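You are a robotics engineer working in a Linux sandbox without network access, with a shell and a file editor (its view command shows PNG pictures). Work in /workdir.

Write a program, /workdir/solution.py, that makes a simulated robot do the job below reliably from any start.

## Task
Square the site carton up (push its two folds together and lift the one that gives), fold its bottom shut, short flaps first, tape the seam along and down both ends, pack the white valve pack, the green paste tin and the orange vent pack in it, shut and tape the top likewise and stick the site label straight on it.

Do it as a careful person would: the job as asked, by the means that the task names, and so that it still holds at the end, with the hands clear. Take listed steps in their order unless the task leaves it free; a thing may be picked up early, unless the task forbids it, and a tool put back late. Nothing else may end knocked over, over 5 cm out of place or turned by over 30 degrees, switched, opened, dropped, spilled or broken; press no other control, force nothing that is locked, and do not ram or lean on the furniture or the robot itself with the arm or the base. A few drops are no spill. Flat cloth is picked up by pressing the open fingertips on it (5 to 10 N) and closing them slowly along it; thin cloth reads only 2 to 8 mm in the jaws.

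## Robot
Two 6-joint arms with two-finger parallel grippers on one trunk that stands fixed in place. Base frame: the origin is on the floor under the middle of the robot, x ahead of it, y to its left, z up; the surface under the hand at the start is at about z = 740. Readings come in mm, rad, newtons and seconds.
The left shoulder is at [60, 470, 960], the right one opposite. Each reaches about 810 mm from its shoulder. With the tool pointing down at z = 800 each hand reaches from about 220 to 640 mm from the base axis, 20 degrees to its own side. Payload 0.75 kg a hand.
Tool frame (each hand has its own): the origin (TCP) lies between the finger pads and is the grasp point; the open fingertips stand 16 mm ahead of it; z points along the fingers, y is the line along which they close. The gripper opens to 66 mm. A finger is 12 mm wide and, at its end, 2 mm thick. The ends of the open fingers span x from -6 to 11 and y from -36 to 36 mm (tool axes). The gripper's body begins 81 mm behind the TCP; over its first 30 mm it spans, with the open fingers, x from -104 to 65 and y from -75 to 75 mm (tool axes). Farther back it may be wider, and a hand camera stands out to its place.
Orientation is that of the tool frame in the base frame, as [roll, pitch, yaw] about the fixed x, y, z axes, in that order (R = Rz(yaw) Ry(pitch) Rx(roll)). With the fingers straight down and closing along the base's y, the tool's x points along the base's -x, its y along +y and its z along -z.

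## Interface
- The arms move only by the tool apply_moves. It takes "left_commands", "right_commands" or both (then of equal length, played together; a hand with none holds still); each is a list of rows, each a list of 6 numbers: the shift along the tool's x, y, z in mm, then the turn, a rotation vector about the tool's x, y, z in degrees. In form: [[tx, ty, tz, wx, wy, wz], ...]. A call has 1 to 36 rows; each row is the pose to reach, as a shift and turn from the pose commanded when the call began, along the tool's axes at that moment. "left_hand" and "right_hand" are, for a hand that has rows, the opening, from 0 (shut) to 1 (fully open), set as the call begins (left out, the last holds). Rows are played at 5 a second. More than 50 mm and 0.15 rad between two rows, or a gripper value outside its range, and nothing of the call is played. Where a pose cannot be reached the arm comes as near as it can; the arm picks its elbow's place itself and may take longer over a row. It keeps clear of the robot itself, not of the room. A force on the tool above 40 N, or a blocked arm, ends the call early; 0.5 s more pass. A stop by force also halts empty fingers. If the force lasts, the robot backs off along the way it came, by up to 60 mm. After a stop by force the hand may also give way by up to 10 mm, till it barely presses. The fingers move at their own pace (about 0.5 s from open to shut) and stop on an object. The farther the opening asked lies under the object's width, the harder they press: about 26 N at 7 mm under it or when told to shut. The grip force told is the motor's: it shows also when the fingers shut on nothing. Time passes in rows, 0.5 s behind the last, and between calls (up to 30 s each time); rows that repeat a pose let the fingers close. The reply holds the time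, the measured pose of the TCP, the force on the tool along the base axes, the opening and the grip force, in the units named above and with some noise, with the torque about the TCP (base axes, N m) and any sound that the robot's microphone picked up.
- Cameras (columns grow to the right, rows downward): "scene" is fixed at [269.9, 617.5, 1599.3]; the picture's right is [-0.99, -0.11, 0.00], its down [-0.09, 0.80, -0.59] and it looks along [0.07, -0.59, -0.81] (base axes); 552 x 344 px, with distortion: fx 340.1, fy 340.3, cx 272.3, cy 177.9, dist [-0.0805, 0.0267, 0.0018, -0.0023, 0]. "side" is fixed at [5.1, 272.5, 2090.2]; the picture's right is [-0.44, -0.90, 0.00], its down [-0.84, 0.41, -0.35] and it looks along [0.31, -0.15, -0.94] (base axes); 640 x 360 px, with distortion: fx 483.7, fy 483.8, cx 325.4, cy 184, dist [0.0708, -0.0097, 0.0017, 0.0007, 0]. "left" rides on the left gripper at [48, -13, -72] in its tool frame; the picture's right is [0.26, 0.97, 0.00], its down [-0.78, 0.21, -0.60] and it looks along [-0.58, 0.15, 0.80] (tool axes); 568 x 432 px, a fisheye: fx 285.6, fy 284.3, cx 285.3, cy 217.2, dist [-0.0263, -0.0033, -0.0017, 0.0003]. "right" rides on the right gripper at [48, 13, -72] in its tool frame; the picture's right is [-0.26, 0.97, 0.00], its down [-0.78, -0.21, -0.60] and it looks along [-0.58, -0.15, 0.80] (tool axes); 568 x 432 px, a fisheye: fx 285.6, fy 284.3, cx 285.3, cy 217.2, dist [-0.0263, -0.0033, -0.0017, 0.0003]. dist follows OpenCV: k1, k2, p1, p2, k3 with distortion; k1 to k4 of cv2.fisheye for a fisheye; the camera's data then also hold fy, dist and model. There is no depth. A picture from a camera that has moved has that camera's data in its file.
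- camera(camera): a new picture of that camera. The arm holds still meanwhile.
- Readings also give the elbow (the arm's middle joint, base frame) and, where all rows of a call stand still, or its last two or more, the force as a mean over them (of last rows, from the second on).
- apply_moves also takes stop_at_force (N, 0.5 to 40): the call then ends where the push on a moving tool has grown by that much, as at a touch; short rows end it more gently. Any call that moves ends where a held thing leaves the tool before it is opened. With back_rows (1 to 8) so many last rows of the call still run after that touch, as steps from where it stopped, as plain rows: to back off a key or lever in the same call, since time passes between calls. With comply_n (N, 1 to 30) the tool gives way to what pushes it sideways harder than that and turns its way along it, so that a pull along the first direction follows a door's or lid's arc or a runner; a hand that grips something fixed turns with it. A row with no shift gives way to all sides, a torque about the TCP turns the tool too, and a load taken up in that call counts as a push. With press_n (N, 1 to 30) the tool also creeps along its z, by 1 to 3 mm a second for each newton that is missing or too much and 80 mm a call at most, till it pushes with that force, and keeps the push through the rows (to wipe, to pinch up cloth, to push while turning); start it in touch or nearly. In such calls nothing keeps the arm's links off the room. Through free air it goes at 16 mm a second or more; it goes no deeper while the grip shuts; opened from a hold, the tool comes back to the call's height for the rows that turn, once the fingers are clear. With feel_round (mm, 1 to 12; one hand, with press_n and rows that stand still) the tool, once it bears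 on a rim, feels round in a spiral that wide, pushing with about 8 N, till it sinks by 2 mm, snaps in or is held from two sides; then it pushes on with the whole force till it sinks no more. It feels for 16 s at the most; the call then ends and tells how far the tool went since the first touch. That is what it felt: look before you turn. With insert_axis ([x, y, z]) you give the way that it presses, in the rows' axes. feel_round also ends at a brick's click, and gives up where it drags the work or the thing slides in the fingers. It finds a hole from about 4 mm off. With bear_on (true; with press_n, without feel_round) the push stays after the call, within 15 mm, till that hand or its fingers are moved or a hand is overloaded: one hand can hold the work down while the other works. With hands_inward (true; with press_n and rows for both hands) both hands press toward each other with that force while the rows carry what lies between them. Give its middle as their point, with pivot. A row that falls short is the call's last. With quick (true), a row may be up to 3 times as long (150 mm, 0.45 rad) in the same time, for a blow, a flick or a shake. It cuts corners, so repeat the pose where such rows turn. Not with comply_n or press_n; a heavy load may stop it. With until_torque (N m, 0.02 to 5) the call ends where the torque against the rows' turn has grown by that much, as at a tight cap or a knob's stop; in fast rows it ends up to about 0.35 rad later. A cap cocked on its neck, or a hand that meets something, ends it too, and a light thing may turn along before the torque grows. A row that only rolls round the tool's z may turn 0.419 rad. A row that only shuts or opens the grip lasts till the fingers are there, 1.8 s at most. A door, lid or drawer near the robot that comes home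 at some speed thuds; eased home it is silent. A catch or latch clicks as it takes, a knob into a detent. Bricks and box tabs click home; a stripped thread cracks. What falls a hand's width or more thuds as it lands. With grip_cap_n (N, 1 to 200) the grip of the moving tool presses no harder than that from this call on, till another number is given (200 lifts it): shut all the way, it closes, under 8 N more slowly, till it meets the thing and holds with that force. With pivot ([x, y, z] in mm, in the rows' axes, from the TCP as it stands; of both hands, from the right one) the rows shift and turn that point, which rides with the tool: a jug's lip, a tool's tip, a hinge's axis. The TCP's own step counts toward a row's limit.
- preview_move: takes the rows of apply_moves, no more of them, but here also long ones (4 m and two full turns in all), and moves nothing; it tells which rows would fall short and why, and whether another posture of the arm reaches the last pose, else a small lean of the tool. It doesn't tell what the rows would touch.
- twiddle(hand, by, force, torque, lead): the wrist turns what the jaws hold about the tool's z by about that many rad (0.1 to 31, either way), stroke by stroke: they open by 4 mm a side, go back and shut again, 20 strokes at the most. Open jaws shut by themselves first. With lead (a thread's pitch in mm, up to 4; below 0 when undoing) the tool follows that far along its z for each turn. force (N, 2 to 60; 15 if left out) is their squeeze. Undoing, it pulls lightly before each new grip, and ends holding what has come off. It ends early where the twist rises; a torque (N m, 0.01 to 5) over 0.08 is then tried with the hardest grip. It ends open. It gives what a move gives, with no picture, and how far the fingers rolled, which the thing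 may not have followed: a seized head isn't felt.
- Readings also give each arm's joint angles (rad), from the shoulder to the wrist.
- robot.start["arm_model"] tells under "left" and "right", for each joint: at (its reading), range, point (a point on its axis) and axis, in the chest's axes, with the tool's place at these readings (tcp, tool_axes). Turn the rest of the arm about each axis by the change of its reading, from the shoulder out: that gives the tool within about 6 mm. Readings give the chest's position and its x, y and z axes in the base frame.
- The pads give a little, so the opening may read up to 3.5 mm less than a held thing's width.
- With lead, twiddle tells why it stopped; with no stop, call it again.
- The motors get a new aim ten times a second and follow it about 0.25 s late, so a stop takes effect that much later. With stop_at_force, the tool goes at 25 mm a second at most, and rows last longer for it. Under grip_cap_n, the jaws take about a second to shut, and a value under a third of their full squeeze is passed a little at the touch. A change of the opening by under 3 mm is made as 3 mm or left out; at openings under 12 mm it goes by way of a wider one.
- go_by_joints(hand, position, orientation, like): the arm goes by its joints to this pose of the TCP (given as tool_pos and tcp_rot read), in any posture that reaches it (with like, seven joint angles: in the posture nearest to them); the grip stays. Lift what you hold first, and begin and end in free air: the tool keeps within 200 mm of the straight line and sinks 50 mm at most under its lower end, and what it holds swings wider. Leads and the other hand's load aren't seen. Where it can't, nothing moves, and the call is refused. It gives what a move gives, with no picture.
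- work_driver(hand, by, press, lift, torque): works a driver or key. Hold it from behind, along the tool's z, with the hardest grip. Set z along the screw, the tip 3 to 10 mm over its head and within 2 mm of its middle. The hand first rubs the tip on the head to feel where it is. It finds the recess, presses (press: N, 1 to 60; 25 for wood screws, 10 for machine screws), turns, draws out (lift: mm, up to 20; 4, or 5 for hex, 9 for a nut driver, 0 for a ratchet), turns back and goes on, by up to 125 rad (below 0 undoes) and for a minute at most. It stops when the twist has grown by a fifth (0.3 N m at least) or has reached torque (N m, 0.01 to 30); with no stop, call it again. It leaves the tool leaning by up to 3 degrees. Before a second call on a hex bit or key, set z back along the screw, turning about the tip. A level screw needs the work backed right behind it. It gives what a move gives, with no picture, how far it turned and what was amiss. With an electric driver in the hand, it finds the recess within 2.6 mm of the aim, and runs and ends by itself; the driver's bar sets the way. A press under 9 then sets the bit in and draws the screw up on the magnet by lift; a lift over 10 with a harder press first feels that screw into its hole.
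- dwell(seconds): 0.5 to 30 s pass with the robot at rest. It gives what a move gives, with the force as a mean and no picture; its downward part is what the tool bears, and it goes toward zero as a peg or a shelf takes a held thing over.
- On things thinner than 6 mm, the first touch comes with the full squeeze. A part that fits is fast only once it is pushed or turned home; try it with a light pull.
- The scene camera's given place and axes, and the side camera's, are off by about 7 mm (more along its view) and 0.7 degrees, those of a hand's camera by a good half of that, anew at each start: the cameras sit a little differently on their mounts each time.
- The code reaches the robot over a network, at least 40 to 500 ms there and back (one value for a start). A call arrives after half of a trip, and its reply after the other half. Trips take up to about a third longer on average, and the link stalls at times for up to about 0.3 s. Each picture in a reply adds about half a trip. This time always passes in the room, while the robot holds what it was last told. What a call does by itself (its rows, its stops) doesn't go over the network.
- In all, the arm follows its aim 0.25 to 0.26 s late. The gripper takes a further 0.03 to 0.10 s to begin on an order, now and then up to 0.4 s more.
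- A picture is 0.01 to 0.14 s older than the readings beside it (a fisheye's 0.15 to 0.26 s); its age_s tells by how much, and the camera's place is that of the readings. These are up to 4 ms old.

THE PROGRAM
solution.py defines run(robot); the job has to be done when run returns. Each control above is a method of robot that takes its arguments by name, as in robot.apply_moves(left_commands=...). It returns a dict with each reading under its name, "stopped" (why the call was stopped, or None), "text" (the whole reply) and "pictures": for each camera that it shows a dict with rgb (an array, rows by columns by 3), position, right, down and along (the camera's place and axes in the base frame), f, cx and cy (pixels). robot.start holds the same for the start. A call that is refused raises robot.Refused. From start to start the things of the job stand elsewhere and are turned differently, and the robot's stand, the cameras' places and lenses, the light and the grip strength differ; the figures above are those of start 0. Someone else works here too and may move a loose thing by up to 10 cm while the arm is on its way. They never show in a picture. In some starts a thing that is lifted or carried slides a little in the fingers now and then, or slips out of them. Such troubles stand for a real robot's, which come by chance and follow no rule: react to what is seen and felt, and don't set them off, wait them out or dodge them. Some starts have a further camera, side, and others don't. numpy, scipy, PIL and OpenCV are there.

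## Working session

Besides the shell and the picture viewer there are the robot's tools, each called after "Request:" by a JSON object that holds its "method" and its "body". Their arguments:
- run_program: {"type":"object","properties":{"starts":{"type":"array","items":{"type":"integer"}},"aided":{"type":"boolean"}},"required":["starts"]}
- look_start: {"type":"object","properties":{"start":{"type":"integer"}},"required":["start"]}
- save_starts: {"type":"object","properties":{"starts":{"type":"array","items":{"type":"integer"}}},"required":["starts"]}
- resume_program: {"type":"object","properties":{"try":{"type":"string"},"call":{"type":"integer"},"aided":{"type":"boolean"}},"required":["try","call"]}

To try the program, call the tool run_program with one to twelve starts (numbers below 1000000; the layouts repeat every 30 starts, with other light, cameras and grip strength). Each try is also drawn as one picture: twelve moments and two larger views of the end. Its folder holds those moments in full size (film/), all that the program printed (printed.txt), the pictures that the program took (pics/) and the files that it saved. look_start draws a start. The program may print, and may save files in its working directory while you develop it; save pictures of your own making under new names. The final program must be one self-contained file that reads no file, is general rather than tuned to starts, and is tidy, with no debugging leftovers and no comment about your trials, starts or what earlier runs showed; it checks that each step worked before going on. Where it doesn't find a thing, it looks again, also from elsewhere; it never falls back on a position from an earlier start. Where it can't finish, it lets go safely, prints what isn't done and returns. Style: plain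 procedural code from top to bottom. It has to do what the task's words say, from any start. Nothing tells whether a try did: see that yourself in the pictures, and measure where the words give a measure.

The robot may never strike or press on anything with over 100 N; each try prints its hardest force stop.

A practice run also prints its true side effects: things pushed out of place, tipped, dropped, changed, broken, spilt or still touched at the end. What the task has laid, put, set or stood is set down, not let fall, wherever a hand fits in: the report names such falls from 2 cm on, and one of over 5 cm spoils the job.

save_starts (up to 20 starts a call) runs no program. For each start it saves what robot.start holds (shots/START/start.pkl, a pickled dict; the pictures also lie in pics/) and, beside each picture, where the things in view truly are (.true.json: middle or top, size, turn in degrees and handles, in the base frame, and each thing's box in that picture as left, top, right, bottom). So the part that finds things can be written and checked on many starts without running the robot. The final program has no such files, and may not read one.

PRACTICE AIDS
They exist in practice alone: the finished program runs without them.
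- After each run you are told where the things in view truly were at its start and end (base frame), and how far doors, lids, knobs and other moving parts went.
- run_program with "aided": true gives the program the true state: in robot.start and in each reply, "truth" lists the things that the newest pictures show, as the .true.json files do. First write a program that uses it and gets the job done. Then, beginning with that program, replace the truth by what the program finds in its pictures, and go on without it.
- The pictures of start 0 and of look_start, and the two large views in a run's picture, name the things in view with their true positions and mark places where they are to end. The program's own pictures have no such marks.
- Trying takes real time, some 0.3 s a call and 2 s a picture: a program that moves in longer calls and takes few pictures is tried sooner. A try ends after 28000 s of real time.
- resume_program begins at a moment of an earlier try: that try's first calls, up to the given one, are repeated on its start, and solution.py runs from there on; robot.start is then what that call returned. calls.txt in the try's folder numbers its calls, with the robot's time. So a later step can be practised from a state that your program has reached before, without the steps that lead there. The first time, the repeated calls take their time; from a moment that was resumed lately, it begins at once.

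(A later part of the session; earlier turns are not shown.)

```bash
cd /workdir; cat src/g_plans.py src/i_goods.py
```

```text
# ---------------------------------------------------------------- planning

CARTON = ("carton", "flat carton")
MOVABLE = CARTON + GOODS


def clearance(box, skip=CARTON):
    """How far a carton would be from the other things."""
    return distance(outline(carton_parts(box)), room(("bench", "stand", *skip)))


def plan_stop(B, skip=CARTON):
    return choose(lambda *o: margin(L, [stop_finger(B, *o, 14), stop_finger(B, *o)], ("bench", *skip), 0) + 9,
                  product((0, -12, 12), (1, -1)))


def rate_fork(B, skip=CARTON):
    return margin(R, [fold_push(B, 2, 34)] + [fold_fork(B, a) for a in (25, 50, 90, 135)], ("bench", *skip), 24) + 7


def raising(box, K):
    """The carton's poses from lying to standing at K."""
    return [shifted(between(box["K"], K, t), rise * Z)
            for t, rise in ((0, 25), (0.25, 60), (0.5, 55), (0.75, 40), (1, 15), (1, 0))]


def onto_flap(box, side, *grip):
    """The right hand's way onto an upper flap, leaning a little while the fingers have room for that."""
    pitch = -1 if side == BACK and box["K"][2, 2] > 0.5 else 1
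    return [deep_pinch(box, side, *grip, short, pitch * lean) for short, lean in ((108, 20), (68, 16), (38, 7), (0, 0))]


def raising_way(box, K, nearer, *grip):
    """The right hand's ways onto the lying carton, with it to K or nearer than that, and off it."""
    K = shifted(K, nearer * np.array([-0.4, -0.9, 0]))
    entry = onto_flap(box, BACK, *grip)
    return entry, [W @ inv(box["K"]) @ entry[-1] for W in raising(box, K)], onto_flap(carton(K), BACK, *grip)[-2::-1]


def plan_raising(box, K, skip=CARTON):
    return choose(lambda *o: margin(R, sum(raising_way(box, K, *o), []), skip, 36),
                  product((0, 30, 60), (0, 30, -30), (10, 0, 20), (1,)))


def plan_pinch(box, skip=CARTON):
    return choose(lambda *o: margin(L, [backed(end_pinch(box, 0, *o), 55)] + [end_pinch(box, a, *o) for a in (0, 66)], skip, 30),
                  product((20, 12, 28), (-1, 1)))


def plan_near_hold(K, skip=CARTON):
    return choose(lambda *o: margin(L, [on_top(K, -70, 0, 0, *o)], skip, 36), product((45, 55, 65), (1, -1)))


def stroke(pitch):
    """The roller's way along the seam, from the far wall to the near one: x, z and the gun's pitch."""
    x, z = LENGTH / 2 + 12.5, HEIGHT / 2 + 12.5
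    return [(x + 15, -12, pitch), (x, z - 14, pitch), (x - 12.5, z, pitch - 7), (13, z, 62), (-66, z, 50), (-106, z, 32),
            (-x, z - 17, 30), (-x - 25, -12, 28)]


def plan_stroke(K, skip=CARTON):
    def rate(pitch):
        guns = [gun_on(K, *step) for step in stroke(pitch)]
        return min(margin(R, [G @ GUN_GRIP for G in guns], (*skip, "tape gun"), 22),
                   distance(np.vstack([moved(G, GUN_BALLS) for G in guns]), room((*skip, "tape gun"))))

    return choose(rate, product((92, 84, 76)))


def plan_side_hold(K, skip=CARTON):
    guns = [gun_on(K, *step) for step in stroke(92)[3:]]
    passing = np.vstack([moved(G, GUN_BALLS) for G in guns] + [moved(G @ GUN_GRIP, grip_balls(22)) for G in guns])
    return choose(lambda x, *o: margin(L, [on_top(K, x, 55, *o)], skip, 20, passing) + 5,
                  product((0, -25), (-70, -55, -45), (55, 65), (1, -1)))


def rate_work(K, skip=CARTON):
    """How well the carton's upper end can be folded and taped at a place; the rating stops at the first bad step."""
    box = carton(K)
    steps = (lambda: margin(R, [finger_on(box, side, angle, tilt, 4) for side in (FAR, NEAR)
                                for angle, tilt in ((0, 0), (53, 53), (135, 0))] + [wedge(box, 90)], skip, 34),
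             lambda: clearance(carton(K, lower=OPEN if K[2, 3] > BENCH + HEIGHT else SHUT), skip) - 15,
             lambda: plan_pinch(box, skip)[0], lambda: plan_near_hold(K, skip)[0],
             lambda: plan_stroke(K, skip)[0], lambda: plan_side_hold(K, skip)[0])
    return worst(steps)


def worst(steps):
    least = 999.0
    for step in steps:
        least = min(least, step())
        if least < 0:
            break
    return least


def work_places(height):
    """Places for the standing carton, the handiest first."""
    x = max(395, S["edge"] + 125)
    places = product(np.arange(max(365, S["edge"] + 95), 480, 15), range(-230, -100, 15), (-36, -30, -42))
    return [(placed(*p, BENCH + height),)
            for p in sorted(places, key=lambda p: np.hypot(1.5 * (p[0] - x), p[1] + 160) + 3 * abs(p[2] + 35))]


def front_wall(F):
    return F @ pose(-75 * X)


def flat_balls(F):
    return outline(shape("flat carton", F))


def rate_flat(F, K, skip=CARTON):
    """How well the flat carton can be squared at a place and stood up at K."""
    B = front_wall(F)
    return worst((lambda: 15 + at(F, lattice([-186, 186], [-51], [0], 0)[:, :3])[:, 0].min() - S["edge"],
                  lambda: distance(flat_balls(F), room(("bench", "stand", *skip))), lambda: clearance(lying(B, 135), skip),
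                  lambda: plan_stop(B, skip)[0], lambda: rate_fork(B, skip),
                  lambda: min(clearance(carton(W), skip) for W in raising(lying(B, 90), K)[1:4]),
                  lambda: plan_raising(lying(B, 90), K, skip)[0]))


def clear_slide(F, G, skip):
    things = room(("bench", "stand", *skip))
    keep = min(12.0, distance(flat_balls(F), things) - 2)
    return distance(np.vstack([flat_balls(between(F, G, t)) for t in (0.2, 0.4, 0.6, 0.8, 1)]), things) >= keep


def slides(F, nearest=385):
    """Places to slide the flat carton to, the nearest first."""
    shifts = sorted(product(range(-210, 211, 15), repeat=2), key=lambda d: np.hypot(*d))
    return [(shifted(F, [*d, 0]),) for d in shifts if nearest < F[0, 3] + d[0] < 540 and -330 < F[1, 3] + d[1] < -40]


def plan_flat(F, K, skip):
    """A place to square the flat carton at without turning it."""
    return choose(lambda G: rate_flat(G, K, skip) if clear_slide(F, G, skip) else -99.0, slides(F), 17)


def on_flat(F, hand, along, tilt, heading):
    """Open fingertips on the flat carton; the tool points along a heading, tilted from upright."""
    way = np.array([cosd(heading), sind(heading), 0])
    return tip_at(at(F, [along, 0, 9 + 5 * sind(tilt)]), axes(way * sind(tilt) - Z * cosd(tilt), x=-way))


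def plan_press(hand, places, alongs):
    """Poses for a hand that stays on one spot of the flat carton through some places."""
    def way(along, tilt):
        heading = np.degrees(np.arctan2(*(at(places[-1], along * X) - SHOULDER[hand][:3, 3])[1::-1]))
        return [on_flat(F, hand, along, tilt, heading) for F in places]

    rating, option = choose(lambda *o: margin(hand, way(*o), ("bench", *CARTON), 66),
                            ((along, tilt) for tilt in (0, 15, 30) for along in alongs), 12)
    return rating, way(*option)


def turning(F, by):
    return [turned(F, F[:3, 3], by * t * Z) for t in np.linspace(0, 1, 5)]


def plan_turn(F, by, skip):
    """A place where both hands can turn the flat carton."""
    def rate(G):
        return worst((lambda: distance(np.vstack([flat_balls(W) for W in turning(G, by)]), room(("bench", "stand", *skip))),
                      lambda: 99 if clear_slide(F, G, skip) else -99,
                      lambda: plan_press(L, turning(G, by), (-120, -150))[0], lambda: plan_press(R, turning(G, by), (100,))[0]))

    return choose(rate, slides(F, S["edge"] + 70), 12)


DIAGONAL = unit([LENGTH, -WIDTH, 0])


def flipping(K, spin, x, y):
    """The carton's poses as it is lifted, rolled over about its diagonal above (x, y) and set down there."""
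    high = placed(np.clip(x, 390, 425), y, yaw_of(K) + spin, 985)
    rolls = [turned(high, at(high, -20 * Z), a * high[:3, :3] @ DIAGONAL) for a in (0, 45, 90, 135, 180)]
    down = pose([x, y, BENCH + HEIGHT / 2], rolls[-1][:3, :3])
    return [K, shifted(K, 40 * Z)] + rolls + [shifted(down, 45 * Z), down]


def plan_edge(hand, poses, skip=CARTON):
    """A hand's way onto an edge of the carton, round with it and off it."""
    def way(tilt, sense, skew):
        held = [on_edge(K, SIDE[hand], tilt * share, sense, skew)
                for K, share in zip(poses, (1, 1, 0.7, 0.35, 0, -0.35, -0.7, -1, -1))]
        return [backed(held[0], 50)] + held + [backed(held[-1], 50)]

    rating, option = choose(lambda *o: margin(hand, way(*o), skip, 44), product((35, 25), (-1, 1), (0, -12, 12)))
    return rating, way(*option)


def upright(K):
    """The same carton's frame with z up and x pointing away from the robot's left."""
    K = K @ spun(180 * X) if K[2, 2] < 0 else K
    return K @ spun(180 * Z) if abs(wrap(yaw_of(K) + 45)) > 90 else K


def plan_flip(K, skip=CARTON):
    def rate(*option):
        poses = flipping(K, *option)
        return worst((lambda: min(clearance(carton(W, SHUT), skip) for W in poses[1:]) - 5,
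                      lambda: plan_edge(R, poses, skip)[0], lambda: plan_edge(L, poses, skip)[0],
                      lambda: plan_shift(carton(upright(poses[-1])), placed(*K[:2, 3], -36, BENCH + HEIGHT / 2), skip)[0]))

    options = product((-10, 0, -20, 10), max(400, S["edge"] + 95) + np.array([0, -15, 15]), (-130, -100, -160, -190))
    return choose(rate, sorted(options, key=lambda o: abs(o[0] + 10) + abs(o[2] + 130) / 3))


def plan_shift(box, K, skip=CARTON):
    """The right hand's ways onto a long flap, with the standing carton to K, and off it."""
    def way(side, *grip):
        entry = onto_flap(box, side, *grip)
        carry = [shifted(between(box["K"], K, t), rise * Z) for t, rise in ((0, 6), (0.33, 6), (0.67, 6), (1, 6), (1, 0))]
        return entry, [W @ inv(box["K"]) @ entry[-1] for W in carry], onto_flap(dict(box, K=K), side, *grip)[-2::-1]

    rating, option = choose(lambda *o: margin(R, sum(way(*o), []), skip, 36), product((FRONT, BACK), (0,), (10, 0), (1, -1)))
    return rating, way(*option)


def peeling(skew):
    """The left hand's way to the label on the feeder and off with it."""
    return [S["at"]["feeder"] @ pose(d) @ label_grip(skew) for d in ([-40, 0, 75], [0, 0, 75], [-40, 0, 81], [-45, 0, 165])]


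def plan_label(K, skip=CARTON):
    shut = as_blocks(carton_parts(carton(K, SHUT, SHUT)))
    return choose(lambda skew: min(margin(L, peeling(skew), (*skip, "feeder"), 24, extra=shut),
                                   margin(L, [laying(K, *step, skew) for step in ((-28, 60), (-44, 6), (-100, 30))], skip, 7)),
                  product((0, 14, -14, 28, -28)))


def plan_packing(skip):
    """A place for packing, far enough to the right for both hands to reach the bench beside it."""
    def rate(K):
        return min(clearance(carton(K, lower=SHUT), skip) - 10, *(margin(R, stowing(K, name)[0], skip, 50) for name in GOODS))

    places = product((-275, -260, -245, -230), max(455, S["edge"] + 130) + np.array([0, 20, -20]), (-55, -65, -45))
    return choose(rate, [(placed(x, y, yaw, BENCH + HEIGHT / 2),) for y, x, yaw in places])[1][0]


def plan_work(height, skip):
    return choose(lambda K: worst((lambda: rate_work(K, skip), lambda: plan_label(K, skip)[0] if height < HEIGHT else 99)),
                  work_places(height))[1][0]


# ---------------------------------------------------------------- handling the goods and the gun

BENCH_LENGTH = 1300.0


def on_bench(balls, inset):
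    x, y = balls[:, 0], balls[:, 1]
    return x.min() > S["edge"] + inset and S["left edge"] - BENCH_LENGTH + inset < y.min() and y.max() < S["left edge"] - inset


def good_balls(name, T):
    return outline(shape(name, T)[:1], 20)


def spread_for(name):
    return min(66, size_of(name)[1] + 17)


def rate_grip(hand, name, T, grip):
    """How well a hand takes a good that stands at T."""
    return margin(hand, [backed(T @ grip, 60), T @ grip, shifted(T @ grip, 30 * Z)], ("bench", name), spread_for(name))


def grips_for(name):
    """The hands and grips that can take a good where it stands; awkward ones only if no plain one has room."""
    slide, rated = {"valve pack": 22, "paste tin": 6, "vent pack": 9}[name], []
    for depth, roll, along in product((15, 11), (0, 10, -10), (0, slide, -slide)):
        for lean, hand, heading in product((0, 24, 12, 36, 48), (L, R), headings(name)):
            grip = good_grip(name, heading, lean, along, roll, depth)
            rated.append((rate_grip(hand, name, S["at"][name], grip) - abs(roll) / 3 + (depth - 15) / 2, hand, grip))
        if sum(rating > 12 for rating, hand, _ in rated if hand == L) > 3:
            break
    least = max(min(12, max(rating for rating, hand, _ in rated if hand == L) - 4), -6)
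    return sum(([(hand, grip) for rating, h, grip in rated if h == hand and rating > least][:12] for hand in SIDE), [])


def take_good(hand, name, grip):
    """Pick a good up, where it has just been seen. Returns the tool's pose in its frame."""
    travel(hand, backed(S["at"][name] @ grip, 60), grip={hand: spread_for(name)})
    if not still_there(name, hand):
        raise Trouble(f"the {name} is no longer where it was")
    T = S["at"][name] @ grip
    follow({hand: [backed(T, 25), T]}, 50)
    settle({hand: T})
    if abs(set_grip(hand, 0, 8, grip_cap_n=10) - size_of(name)[1] + 1) > 5:
        raise Trouble(f"the {name} was not caught squarely")
    taken = inv(S["at"][name]) @ tool(hand)
    taken = taken @ pose((inv(taken) @ grip)[1, 3] * Y)
    del S["room"][name]
    carry(hand, good_balls(name, inv(taken)), 1.0)
    S["in hand"] = (hand, name, taken)
    follow({hand: [shifted(T, 30 * Z)]}, 50)
    return taken


def check_hold():
    hand, name, _ = S["in hand"]
    if opening(hand) < 12:
        raise Trouble(f"the {name} has slipped out of the fingers")


def release():
    """Open the hand that holds a thing, which is then where the hand has brought it."""
    hand, name, taken = S.pop("in hand")
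    T = tool(hand) @ inv(taken)
    set_grip(hand, 54 if name == "tape gun" else spread_for(name), grip_cap_n=200)
    carry(hand)
    note(name, placed(*T[:2, 3], yaw_of(T)))


def set_down(place):
    """Lower the thing in the hand onto the bench, and lift the hand off."""
    hand, _, taken = S["in hand"]
    T = place @ taken
    check_hold()
    follow({hand: [shifted(T, 8 * Z)]}, 50)
    follow({hand: [shifted(T, -1 * Z)]}, 20, push={hand: -1.5 * Z})
    release()
    follow({hand: [shifted(T, 65 * Z)]}, 70)
    set_grip(hand, 66, 1)


def move_good(name, suits):
    """Take a good to the nearest free place that suits. False if no hand can do so at present."""
    T, things, grips = S["at"][name], room(("bench", "stand", name)), grips_for(name)
    spots = sorted(product(np.arange(S["edge"] + 40, 620, 20), range(-120, 560, 20)), key=lambda p: np.hypot(*(p - T[:2, 3])))
    for (x, y), spin in product(spots, (0, 25, -25, 50, -50, 75, -75, 100, -100, 125, -125)) if grips else ():
        place = placed(x, y, yaw_of(T) + spin)
        balls = good_balls(name, place)
        if on_bench(balls, 10) and distance(balls, things) > 30 and suits(place):
            rating, (hand, grip) = choose(lambda hand, grip: rate_grip(hand, name, place, grip), grips, 10)
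            if rating >= 10:
                travel(hand, shifted(place @ take_good(hand, name, grip), 30 * Z), speed=130)
                set_down(place)
                return True
    return False


def make_room(zones):
    """Move the goods and the gun out of some blocks."""
    def clear(name, T, by):
        return distance(good_balls(name, T), zones) > by

    while blocking := [name for name in GOODS if not clear(name, S["at"][name], 0)]:
        for name in blocking:
            see(name)
            if clear(name, S["at"][name], 0) or move_good(name, lambda T: clear(name, T, 15)):
                break
        else:
            raise Trouble("the goods cannot be moved out of the carton's way")
    G = S["at"]["tape gun"]
    if distance(moved(G, GUN_BALLS), zones) < 0 or rate_gun(G, GUN_GRIP) < 10:
        take_gun()
        places = product(np.arange(S["edge"] + 130, 600, 25), range(-720, -440, 25), (15, 25, 5))
        places = sorted(places, key=lambda p: np.hypot(*(p[:2] - G[:2, 3])) + abs(p[2] - 15))
        lay_gun([placed(*p) for p in places], lambda T: min(distance(moved(T, GUN_BALLS), zones) + 5, rate_gun(T, GUN_GRIP)))


def rate_gun(G, grip):
    return margin(R, [shifted(G @ grip, rise * Z) for rise in (0, 70)], ("bench", "tape gun"), 54)


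def take_gun():
    """Pick the gun up by its handle; where the wrist needs it, the hand comes askew and the jaws turn the gun."""
    def askew(skew):
        G = S["at"]["tape gun"]
        return turned(G, at(G, GUN_GRIP[:3, 3]), skew * Z)

    see("tape gun", (R,))
    _, (slant, skew) = choose(lambda slant, skew: rate_gun(askew(skew), gun_grip(slant)),
                              product((45, 39, 33), (0, 5, -5, 9, -9)), 8)
    travel(R, shifted(askew(skew) @ gun_grip(slant), 70 * Z), grip={R: 54})
    if not still_there("tape gun", R):
        raise Trouble("the tape gun is no longer where it was")
    T = askew(skew) @ gun_grip(slant)
    follow({R: [shifted(T, 35 * Z), T]}, 50)
    settle({R: T}, 1)
    if abs(set_grip(R, 0, 5, grip_cap_n=200) - 22) > 4:
        raise Trouble("the tape gun's handle was missed")
    S.setdefault("gun home", S["at"]["tape gun"])
    del S["room"]["tape gun"]
    S["gun slant"] = slant
    hold_gun(gun_grip(51))
    follow({R: [shifted(T, 70 * Z)]}, 40)


def hold_gun(taken):
    S["in hand"] = (R, "tape gun", taken)
    carry(R, moved(inv(taken), GUN_BALLS), 4.0, at(inv(taken), [15, -5, 29]), at(inv(taken), ROLLER))


def see_held_gun(views):
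    """Find how the gun lies in the jaws, which it turns in under its own weight."""
    check_hold()
    taken = S["in hand"][2]

    def varied(p):
        return shifted(turned(taken, taken[:3, 3], p[3:]), p[:3])

    tries = [fit(lambda p: shape("tape gun", tool(R) @ inv(varied(p))), [along, 0, 0, 0, droop, 0], [5, 1.5, 3, 2, 6, 2.5],
                 views, (), 20, 8) for along, droop in ((0, 0), (0, 8), (0, -8), (-12, -8), (12, 0))]
    numbers, share, _ = max(tries, key=lambda t: t[1] - 0.002 * np.linalg.norm(t[0]))
    if share > 0.4:
        hold_gun(varied(numbers))
    return share > 0.4


def lay_gun(places, suits=lambda T: 99):
    """Lay the gun down at the first of some places that has room and suits."""
    def rate(T):
        balls = moved(T, GUN_BALLS)
        return worst((lambda: 99 if on_bench(balls[7:], 25) and on_bench(balls, -25) else -99, lambda: suits(T),
                      lambda: distance(balls, room(("bench", "stand"))), lambda: rate_gun(T, gun_grip(S["gun slant"]))))

    _, (place,) = choose(rate, [(T,) for T in places], 18)
    travel(R, shifted(place @ gun_grip(S["gun slant"]), 70 * Z), speed=120)
    see_held_gun([look(R)])
    S["in hand"] = (R, "tape gun", pose(S["in hand"][2][:3, 3], gun_grip(S["gun slant"])[:3, :3]))
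    set_down(place)


def around(T):
    """Places close to one, the closest first."""
    options = sorted(product((0, 14, -14, 24), (0, -14, 14), (0, 6, -6, 12, -12)), key=lambda d: np.hypot(*d[:2]) + 2 * abs(d[2]))
    return [placed(T[0, 3] + dx, T[1, 3] + dy, yaw_of(T) + spin) for dx, dy, spin in options]
```

```bash
cd /workdir; cat src/j_square.py src/k_fold.py
```

```text
# ---------------------------------------------------------------- squaring the carton and standing it up

def drag_flat(places, alongs):
    """Lead the flat carton through some places under the open fingertips of one hand or both."""
    ways = {hand: plan_press(hand, places, options)[1] for hand, options in alongs.items()}
    for hand, way in ways.items():
        travel(hand, shifted(way[0], 110 * Z), then=way * (len(ways) == 1), grip={hand: 66 if len(ways) == 1 else 58})
    if not still_there("flat carton", R):
        raise Trouble("the flat carton is no longer where it was")
    press = {hand: -8 * Z for hand in ways}
    follow({hand: [shifted(way[0], 12 * Z)] for hand, way in ways.items()}, 90)
    follow({hand: way[:1] for hand, way in ways.items()}, 30, push={hand: 0 * Z for hand in ways})
    bear(press)
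    follow({hand: way[1:] for hand, way in ways.items()}, 45, push=press)
    follow({hand: [shifted(way[-1], (way[-1] - tool(hand))[:3, 3] * [1, 1, 0])] for hand, way in ways.items()}, 30, push=press)
    for hand in ways:
        S["aim"][hand] = joints(hand)
    bear({hand: 0 * Z for hand in ways})
    follow({hand: [shifted(tool(hand), 50 * Z)] for hand in ways}, 70)
    note("flat carton", places[-1])


def plan_squaring(F, K, skip):
    """The flat carton's way to a place where it can be squared: slid there, or slid, turned and slid again."""
    rating, (G,) = plan_flat(F, K, skip)
    plans = [(rating + 4, [G])]
    for by in np.array([-70, -80, -60]) - yaw_of(F) if rating < 12 else ():
        first, (P,) = plan_turn(F, by, skip)
        Q = turning(P, by)[-1]
        second, (G,) = plan_flat(Q, K, skip)
        plans.append((min(first + 5, second), [P, Q, G]))
    return max(plans, key=lambda plan: plan[0])[1]


def prepare_squaring():
    """Clear the goods and the gun out of the way, and bring the flat carton to where it has room."""
    loose = (*MOVABLE, "tape gun")
    K = S["work"] = plan_work(STILTS, loose)
    zones = [block(placed(K[0, 3] - 10, K[1, 3] + 15, 0), [420, 400, 400]), block(plan_packing(loose), [290, 240, 400])]
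    for attempt in range(7):
        F = see("flat carton")
        way = [F] if rate_flat(F, K, loose) > (12 if attempt < 4 else 4) else plan_squaring(F, K, loose)
        swept = [between(a, b, t) for a, b in zip([F] + way, way) for t in (0.25, 0.5, 0.75, 1) if way[0] is not F]
        make_room(zones + [block(W, [410, 290, 400]) for W in swept] + [block(way[-1], [670, 290, 400], [-35, 0, 0])])
        if way[0] is F:
            return
        if len(way) > 1 and np.hypot(*(way[0] - F)[:2, 3]) < 20:
            drag_flat([between(F, way[1], t) for t in np.linspace(0, 1, 5)], {L: (-120, -150), R: (100,)})
        elif np.hypot(*(way[0] - F)[:2, 3]) > 3:
            drag_flat([F, way[0]], {R: (0, 40, 80)})
    raise Trouble("the flat carton could not be brought to a place with room to square it")


def open_fold(rise):
    """Push the flat carton's folds together and lift the right one. True if it gave."""
    B = front_wall(S["at"]["flat carton"])
    stop = plan_stop(B)[1]
    travel(L, shifted(stop_finger(B, *stop, 14), 90 * Z), grip={L: 0})
    travel(R, shifted(fold_push(B, 2, 14), 90 * Z), grip={R: 24})
    if not still_there("flat carton", R):
        raise Trouble("the flat carton is no longer where it was")
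    B = front_wall(S["at"]["flat carton"])
    floor = {L: stop_finger(B, *stop, 12), R: fold_push(B, 2, 34, 1.1 - fold_line(2)[2])}
    follow({hand: [shifted(T, 8 * Z)] for hand, T in floor.items()}, 70)
    follow({hand: [shifted(T, -3 * Z)] for hand, T in floor.items()}, 15, push={hand: -1.5 * Z for hand in SIDE})
    low = {hand: np.clip((tool(hand) - T)[2, 3], -4, 4) for hand, T in floor.items()}
    print("floor", low)

    def right(angle, back=0.0):
        return fold_push(B, angle, back, rise + low[R])

    def squeeze(newtons):
        return {L: newtons * B[:3, 0] - 1.5 * Z, R: -newtons * B[:3, 0]}

    follow({R: [shifted(floor[R], 12 * Z), right(2, 7)]}, 40)
    settle({R: right(2, 7)}, 0.6)
    follow({L: [shifted(stop_finger(B, *stop), low[L] * Z)], R: [right(2)]}, 15, push=squeeze(1))
    bear(squeeze(6))
    follow({R: [right(11)]}, 25, push=squeeze(6))
    bear(squeeze(23), 10)
    follow({R: [right(20), right(35)]}, 30, push=squeeze(9))
    spans = [np.linalg.norm(at(tool(R), TIP) - at(tool(L), TIP)), np.linalg.norm(at(right(35), TIP) - at(stop_finger(B, *stop), TIP))]
    print("spans", *spans)
    if spans[0] > spans[1] + 8:
        follow({R: [right(20), right(2)]}, 30, push=squeeze(5))
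        bear(squeeze(0))
        follow({L: [floor[L], shifted(floor[L], 60 * Z)], R: [right(2, 12), shifted(right(2, 12), 60 * Z)]}, 60)
        return False
    del S["at"]["flat carton"], S["room"]["flat carton"]
    follow({R: [right(a) for a in (45, 57, 69, 80)]}, 45, push=squeeze(3))
    follow({R: [right(a) for a in (67, 54, 41, 28)]}, 45, push=squeeze(0))
    follow({L: [floor[L], shifted(floor[L], 60 * Z)], R: [right(28, 20), backed(right(28, 20), 50)]}, 60)
    note_carton(lying(B, 28))
    return True


def fold_over():
    """Take the raised fold between the right fingers and bring it so far over that the tube springs back square."""
    box = S["carton"]
    start = box["shear"] + 90
    B = box["K"] @ inv(lying(np.eye(4), start)["K"])
    stop = plan_stop(B)[1]
    travel(L, shifted(stop_finger(B, *stop, 25), 30 * Z), grip={L: 0})
    follow({L: [shifted(stop_finger(B, *stop, 12), 3 * Z), shifted(stop_finger(B, *stop, 1), 1.5 * Z)]}, 40)
    travel(R, fold_fork(B, start, 45), grip={R: 24})
    follow({R: [fold_fork(B, start, 8)]}, 40)
    way = np.linspace(start, max(start, 80), 7)
    follow({R: [fold_fork(B, a, b) for a, b in zip(way, (4, 3, 2, 1, 0, 0, 0))]}, 40, push={R: -2 * B[:3, 0] - 2 * Z})
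    bear({R: -5 * Z - B[:3, 0]})
    follow({L: [shifted(stop_finger(B, *stop, 14), 8 * Z), shifted(stop_finger(B, *stop, 50), 110 * Z)]}, 80)
    travel(L, PARKED, grip={L: 66})
    follow({R: [fold_fork(B, a) for a in np.linspace(way[-1], 135, 8)[1:]]}, 40, push={R: -5 * Z})
    follow({R: [fold_fork(B, a) for a in np.linspace(135, 88, 7)[1:]]}, 40, push={R: -2 * Z})
    withdraw(R, 30, 40, 50)
    note_carton(lying(B, 90))


def square_up():
    """Open the flat carton into a tube, and fold that over till it stays square."""
    if "flat carton" in S["at"]:
        for rise in (0.3, 1.8, -1.2, 0.3, 3.0):
            if open_fold(rise):
                break
            prepare_squaring()
        else:
            raise Trouble("neither fold of the flat carton gave")
    for _ in range(4):
        if see_carton(S["carton"], play_mm=20)["shear"] > -7:
            return
        fold_over()
    raise Trouble("the carton does not stay square")


def stand_up():
    """Take the lying tube by its upper near flap and the wall behind that, and stand it with that end up."""
    box = S["carton"]
    rating, option = plan_raising(box, S["work"])
    entry, carrying, leaving = raising_way(box, S["work"], *option)
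    carry_carton(box, entry, carrying, leaving)


def pinch(hand):
    if not 1.2 < set_grip(hand, 0, 4, grip_cap_n=200) < 7:
        raise Trouble("the carton's flap was missed")


def carry_carton(box, entry, carrying, leaving):
    travel(R, entry[0], then=entry + carrying + leaving, grip={R: 36})
    settle({R: entry[0]})
    follow({R: entry[1:]}, 50)
    pinch(R)
    follow({R: carrying[:-1]}, 90)
    follow({R: carrying[-1:]}, 25, push={R: -1.5 * Z})
    set_grip(R, 30)
    note_carton(dict(box, K=carrying[-1] @ inv(entry[-1]) @ box["K"]))
    follow({R: leaving}, 70)


def place_carton(rate, seen=False):
    """See that the standing carton is at a place that is rated well, or else take it to the work place by a long flap."""
    for attempt in range(4):
        box = S["carton"] if seen and attempt == 0 else see_carton(S["carton"])
        off = gap(box["K"], S["work"])
        if rate(box["K"]) > 15 - 4 * attempt or np.hypot(*off[:2]) < 7 and abs(off[5]) < 2.5:
            return box
        carry_carton(box, *plan_shift(box, S["work"])[1])
    raise Trouble("the carton could not be put in place")


# ---------------------------------------------------------------- folding an end shut

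def folded(box, **angles_by_side):
    upper = box["upper"].copy()
    for name, angle in angles_by_side.items():
        upper[SIDES.index(name)] = angle
    return dict(box, upper=upper)


def fold_short(side, over):
    """Pinch a short flap, roll it inward, and press it so far over that it stays nearly flat."""
    box = S["carton"]
    start = box["upper"][side]

    def on(angle, tilt=0, width=34):
        return finger_on(box, side, angle, tilt, width, np.interp(angle, [90, 150], [52, 42]))

    if start < 45:
        travel(R, backed(on(start, start, BOARD), 50), grip={R: 40})
        follow({R: [on(start, start, BOARD)]}, 60)
        settle({R: on(start, start, BOARD)})
        pinch(R)
        follow({R: [on(a, a, BOARD) for a in np.linspace(start, 53, 7)[1:]]}, 70)
        for angle, tilt, width in ((57, 42, 11), (62, 30, 19), (72, 15, 28), (90, 0, 34)):
            follow({R: [on(angle, tilt, width)]}, 60, grip={R: width})
    else:
        travel(R, shifted(on(start), 50 * Z), grip={R: 34})
        follow({R: [on(start)]}, 50)
    follow({R: [on(a) for a in np.linspace(90, over, 4)]}, 50)
    follow({R: [on(a) for a in np.linspace(over, over - 62, 4)[1:]]}, 50)
    withdraw(R, 0, 100)
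    see_carton(folded(box, **{SIDES[side]: over / 2 + 3}), play_mm=22, flaps=(6, 6, 6, 6))


def fold_back_flap():
    """The right hand wedges both short flaps down, and the left one rolls the back flap over them."""
    box = S["carton"]
    grip, start = plan_pinch(box)[1], box["upper"][BACK]
    travel(L, backed(end_pinch(box, start, *grip), 55), grip={L: 36})
    follow({L: [end_pinch(box, start, *grip)]}, 60)
    settle({L: end_pinch(box, start, *grip)})
    pinch(L)
    follow({L: [end_pinch(box, a, *grip) for a in (start / 2, 0)]}, 50)
    travel(R, wedge(box, 55), grip={R: 66})
    settle({R: wedge(box, 55)})
    follow({R: [wedge(box, -18)]}, 40)
    follow({L: [end_pinch(box, a, *grip) for a in (12, 25, 38)]}, 50)
    set_grip(R, 44)
    follow({R: [wedge(box, 90)]}, 80)
    follow({L: [end_pinch(box, a, *grip) for a in (50, 64)]}, 50)
    box = see_carton(folded(box, far=88, back=62, near=88), (R,), flaps=(5, 10, 5, 10))
    if box["upper"][BACK] < 50:
        raise Trouble("the back flap has not gone over the short ones")


def fold_front_flap():
    """One right finger pushes the front flap over while the other takes the back flap over from the left hand."""
    box = S["carton"]

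    def on(angle):
        return finger_on(box, FRONT, angle, 0, 64, 55)

    start = box["upper"][FRONT]
    outside = shifted(on(start), -16 * box["K"][:3, 1])
    travel(R, shifted(outside, 45 * Z), grip={R: 64})
    follow({R: [outside]}, 60)
    follow({R: [on(a) for a in np.linspace(start, 68, 6)]}, 50, push={R: 0 * Z})
    set_grip(L, 14)
    withdraw(L, 55, 0, 50)
    follow({R: [on(79), on(90)]}, 40, push={R: -2 * Z})
    bear({R: -6 * Z})
    box = see_carton(folded(box, far=90, back=80, near=90, front=82), (L,), 20, (0, 5, 0, 5))
    press_down(L, on_top(box["K"], -70, 0, 0, *plan_near_hold(box["K"])[1]), 8, 36)
    ease_off(R, 60)
    box = see_carton(dict(box, upper=np.array(SHUT, float)), (R,))
    if at(inv(box["K"]) @ tool(L), TIP)[2] > HEIGHT / 2 + 9:
        raise Trouble("the long flaps do not lie flat")


def press_down(hand, T, newtons, width):
    travel(hand, shifted(T, 25 * Z), grip={hand: width})
    follow({hand: [T]}, 40, push={hand: 0 * Z})
    bear({hand: -newtons * Z})


def ease_off(hand, rise):
    bear({hand: 0 * Z})
    withdraw(hand, 0, rise)


def shut_end(over):
    """Fold the upper end shut, short flaps first; the left hand stays on it."""
    S["work"] = plan_work(S["carton"]["K"][2, 3] - BENCH, CARTON)
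    place_carton(rate_work)
    for side in (NEAR, FAR):
        for _ in range(3):
            if S["carton"]["upper"][side] < 64:
                fold_short(side, over)
    if min(S["carton"]["upper"][[NEAR, FAR]]) < 58:
        raise Trouble("the short flaps do not stay down")
    place_carton(rate_work, seen=True)
    fold_back_flap()
    fold_front_flap()


# ---------------------------------------------------------------- taping

def roll(K, stops, speed=25):
    """Lead the gun's roller through stops (x, z, pitch, push along x, push along z). Returns the rips heard."""
    S["rips"] = 0
    for stop in np.array(stops, float):
        way = []
        for x, z, pitch, *push in np.linspace(S.get("roller", stop), stop, 5)[1:]:
            G, push = gun_on(K, x, z, pitch), K[:3, [0, 2]] @ push
            T = G @ S["in hand"][2]
            twist = np.cross(at(G, ROLLER) - T[:3, 3], push) @ G[:3, 2] / 1000
            give = np.sign(twist) * np.interp(abs(twist), [0, 0.54, 0.86, 1.12, 1.4], [0, 0.4, 2, 5, 8])
            way.append(turned(T, T[:3, 3], give * G[:3, 2]))
        follow({R: way}, speed, push={R: push})
        S["roller"] = stop
        check_hold()
    return S["rips"]


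def tape_seam():
    """Run the gun up the far wall, along the seam and down the near wall, while the left hand holds the carton."""
    take_gun()
    place, K = S["at"]["tape gun"], S["carton"]["K"]
    (pitch,) = plan_stroke(K)[1]
    x, z = LENGTH / 2 + 12.5, HEIGHT / 2 + 12.5
    travel(R, gun_on(K, x + 30, 20, pitch) @ S["in hand"][2], speed=120)
    see_held_gun([look(R)])
    bear({L: -15 * Z})
    S.pop("roller", None)
    roll(K, [(x + 15, -12, pitch, 0, 0)], 50)
    roll(K, [(x, -12, pitch, 0, 0), (x, -12, pitch, -6.5, 0)], 15)
    far = roll(K, [(x, z - 14.5, pitch, -6.5, 0)])
    far += roll(K, [(x - 3.7, z - 3.7, pitch - 4, -4.5, -4.5), (x - 12.5, z, pitch - 7, 0, -7)], 10)
    top = roll(K, [(13, z, 62, 0, -7)])
    bear({L: 0 * Z})
    follow({L: [shifted(tool(L), 15 * Z - 20 * K[:3, 0])]}, 60)
    along, *hold = plan_side_hold(K)[1]
    press_down(L, on_top(K, along, 55, *hold), 15, 20)
    top += roll(K, [(-66, z, 50, 0, -7), (-106, z, 32, 0, -7), (-108, z, 32, 0, -2), (-x - 1, z - 4, 30, 0, -1)])
    near = roll(K, [(-x - 1, z - 18, 30, 0, 0), (-x, z - 18, 30, 6.5, 0)], 15)
    near += roll(K, [(-x, -8, 28, 6.5, 0)])
    roll(K, [(-x, -8, 28, 0, 0), (-x - 30, -4, 28, 0, 0)])
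    ease_off(L, 40)
    withdraw(R, 0, 60)
    travel(L, PARKED, grip={L: 66})
    print("rips", far, top, near)
    lay_gun(around(place))
```

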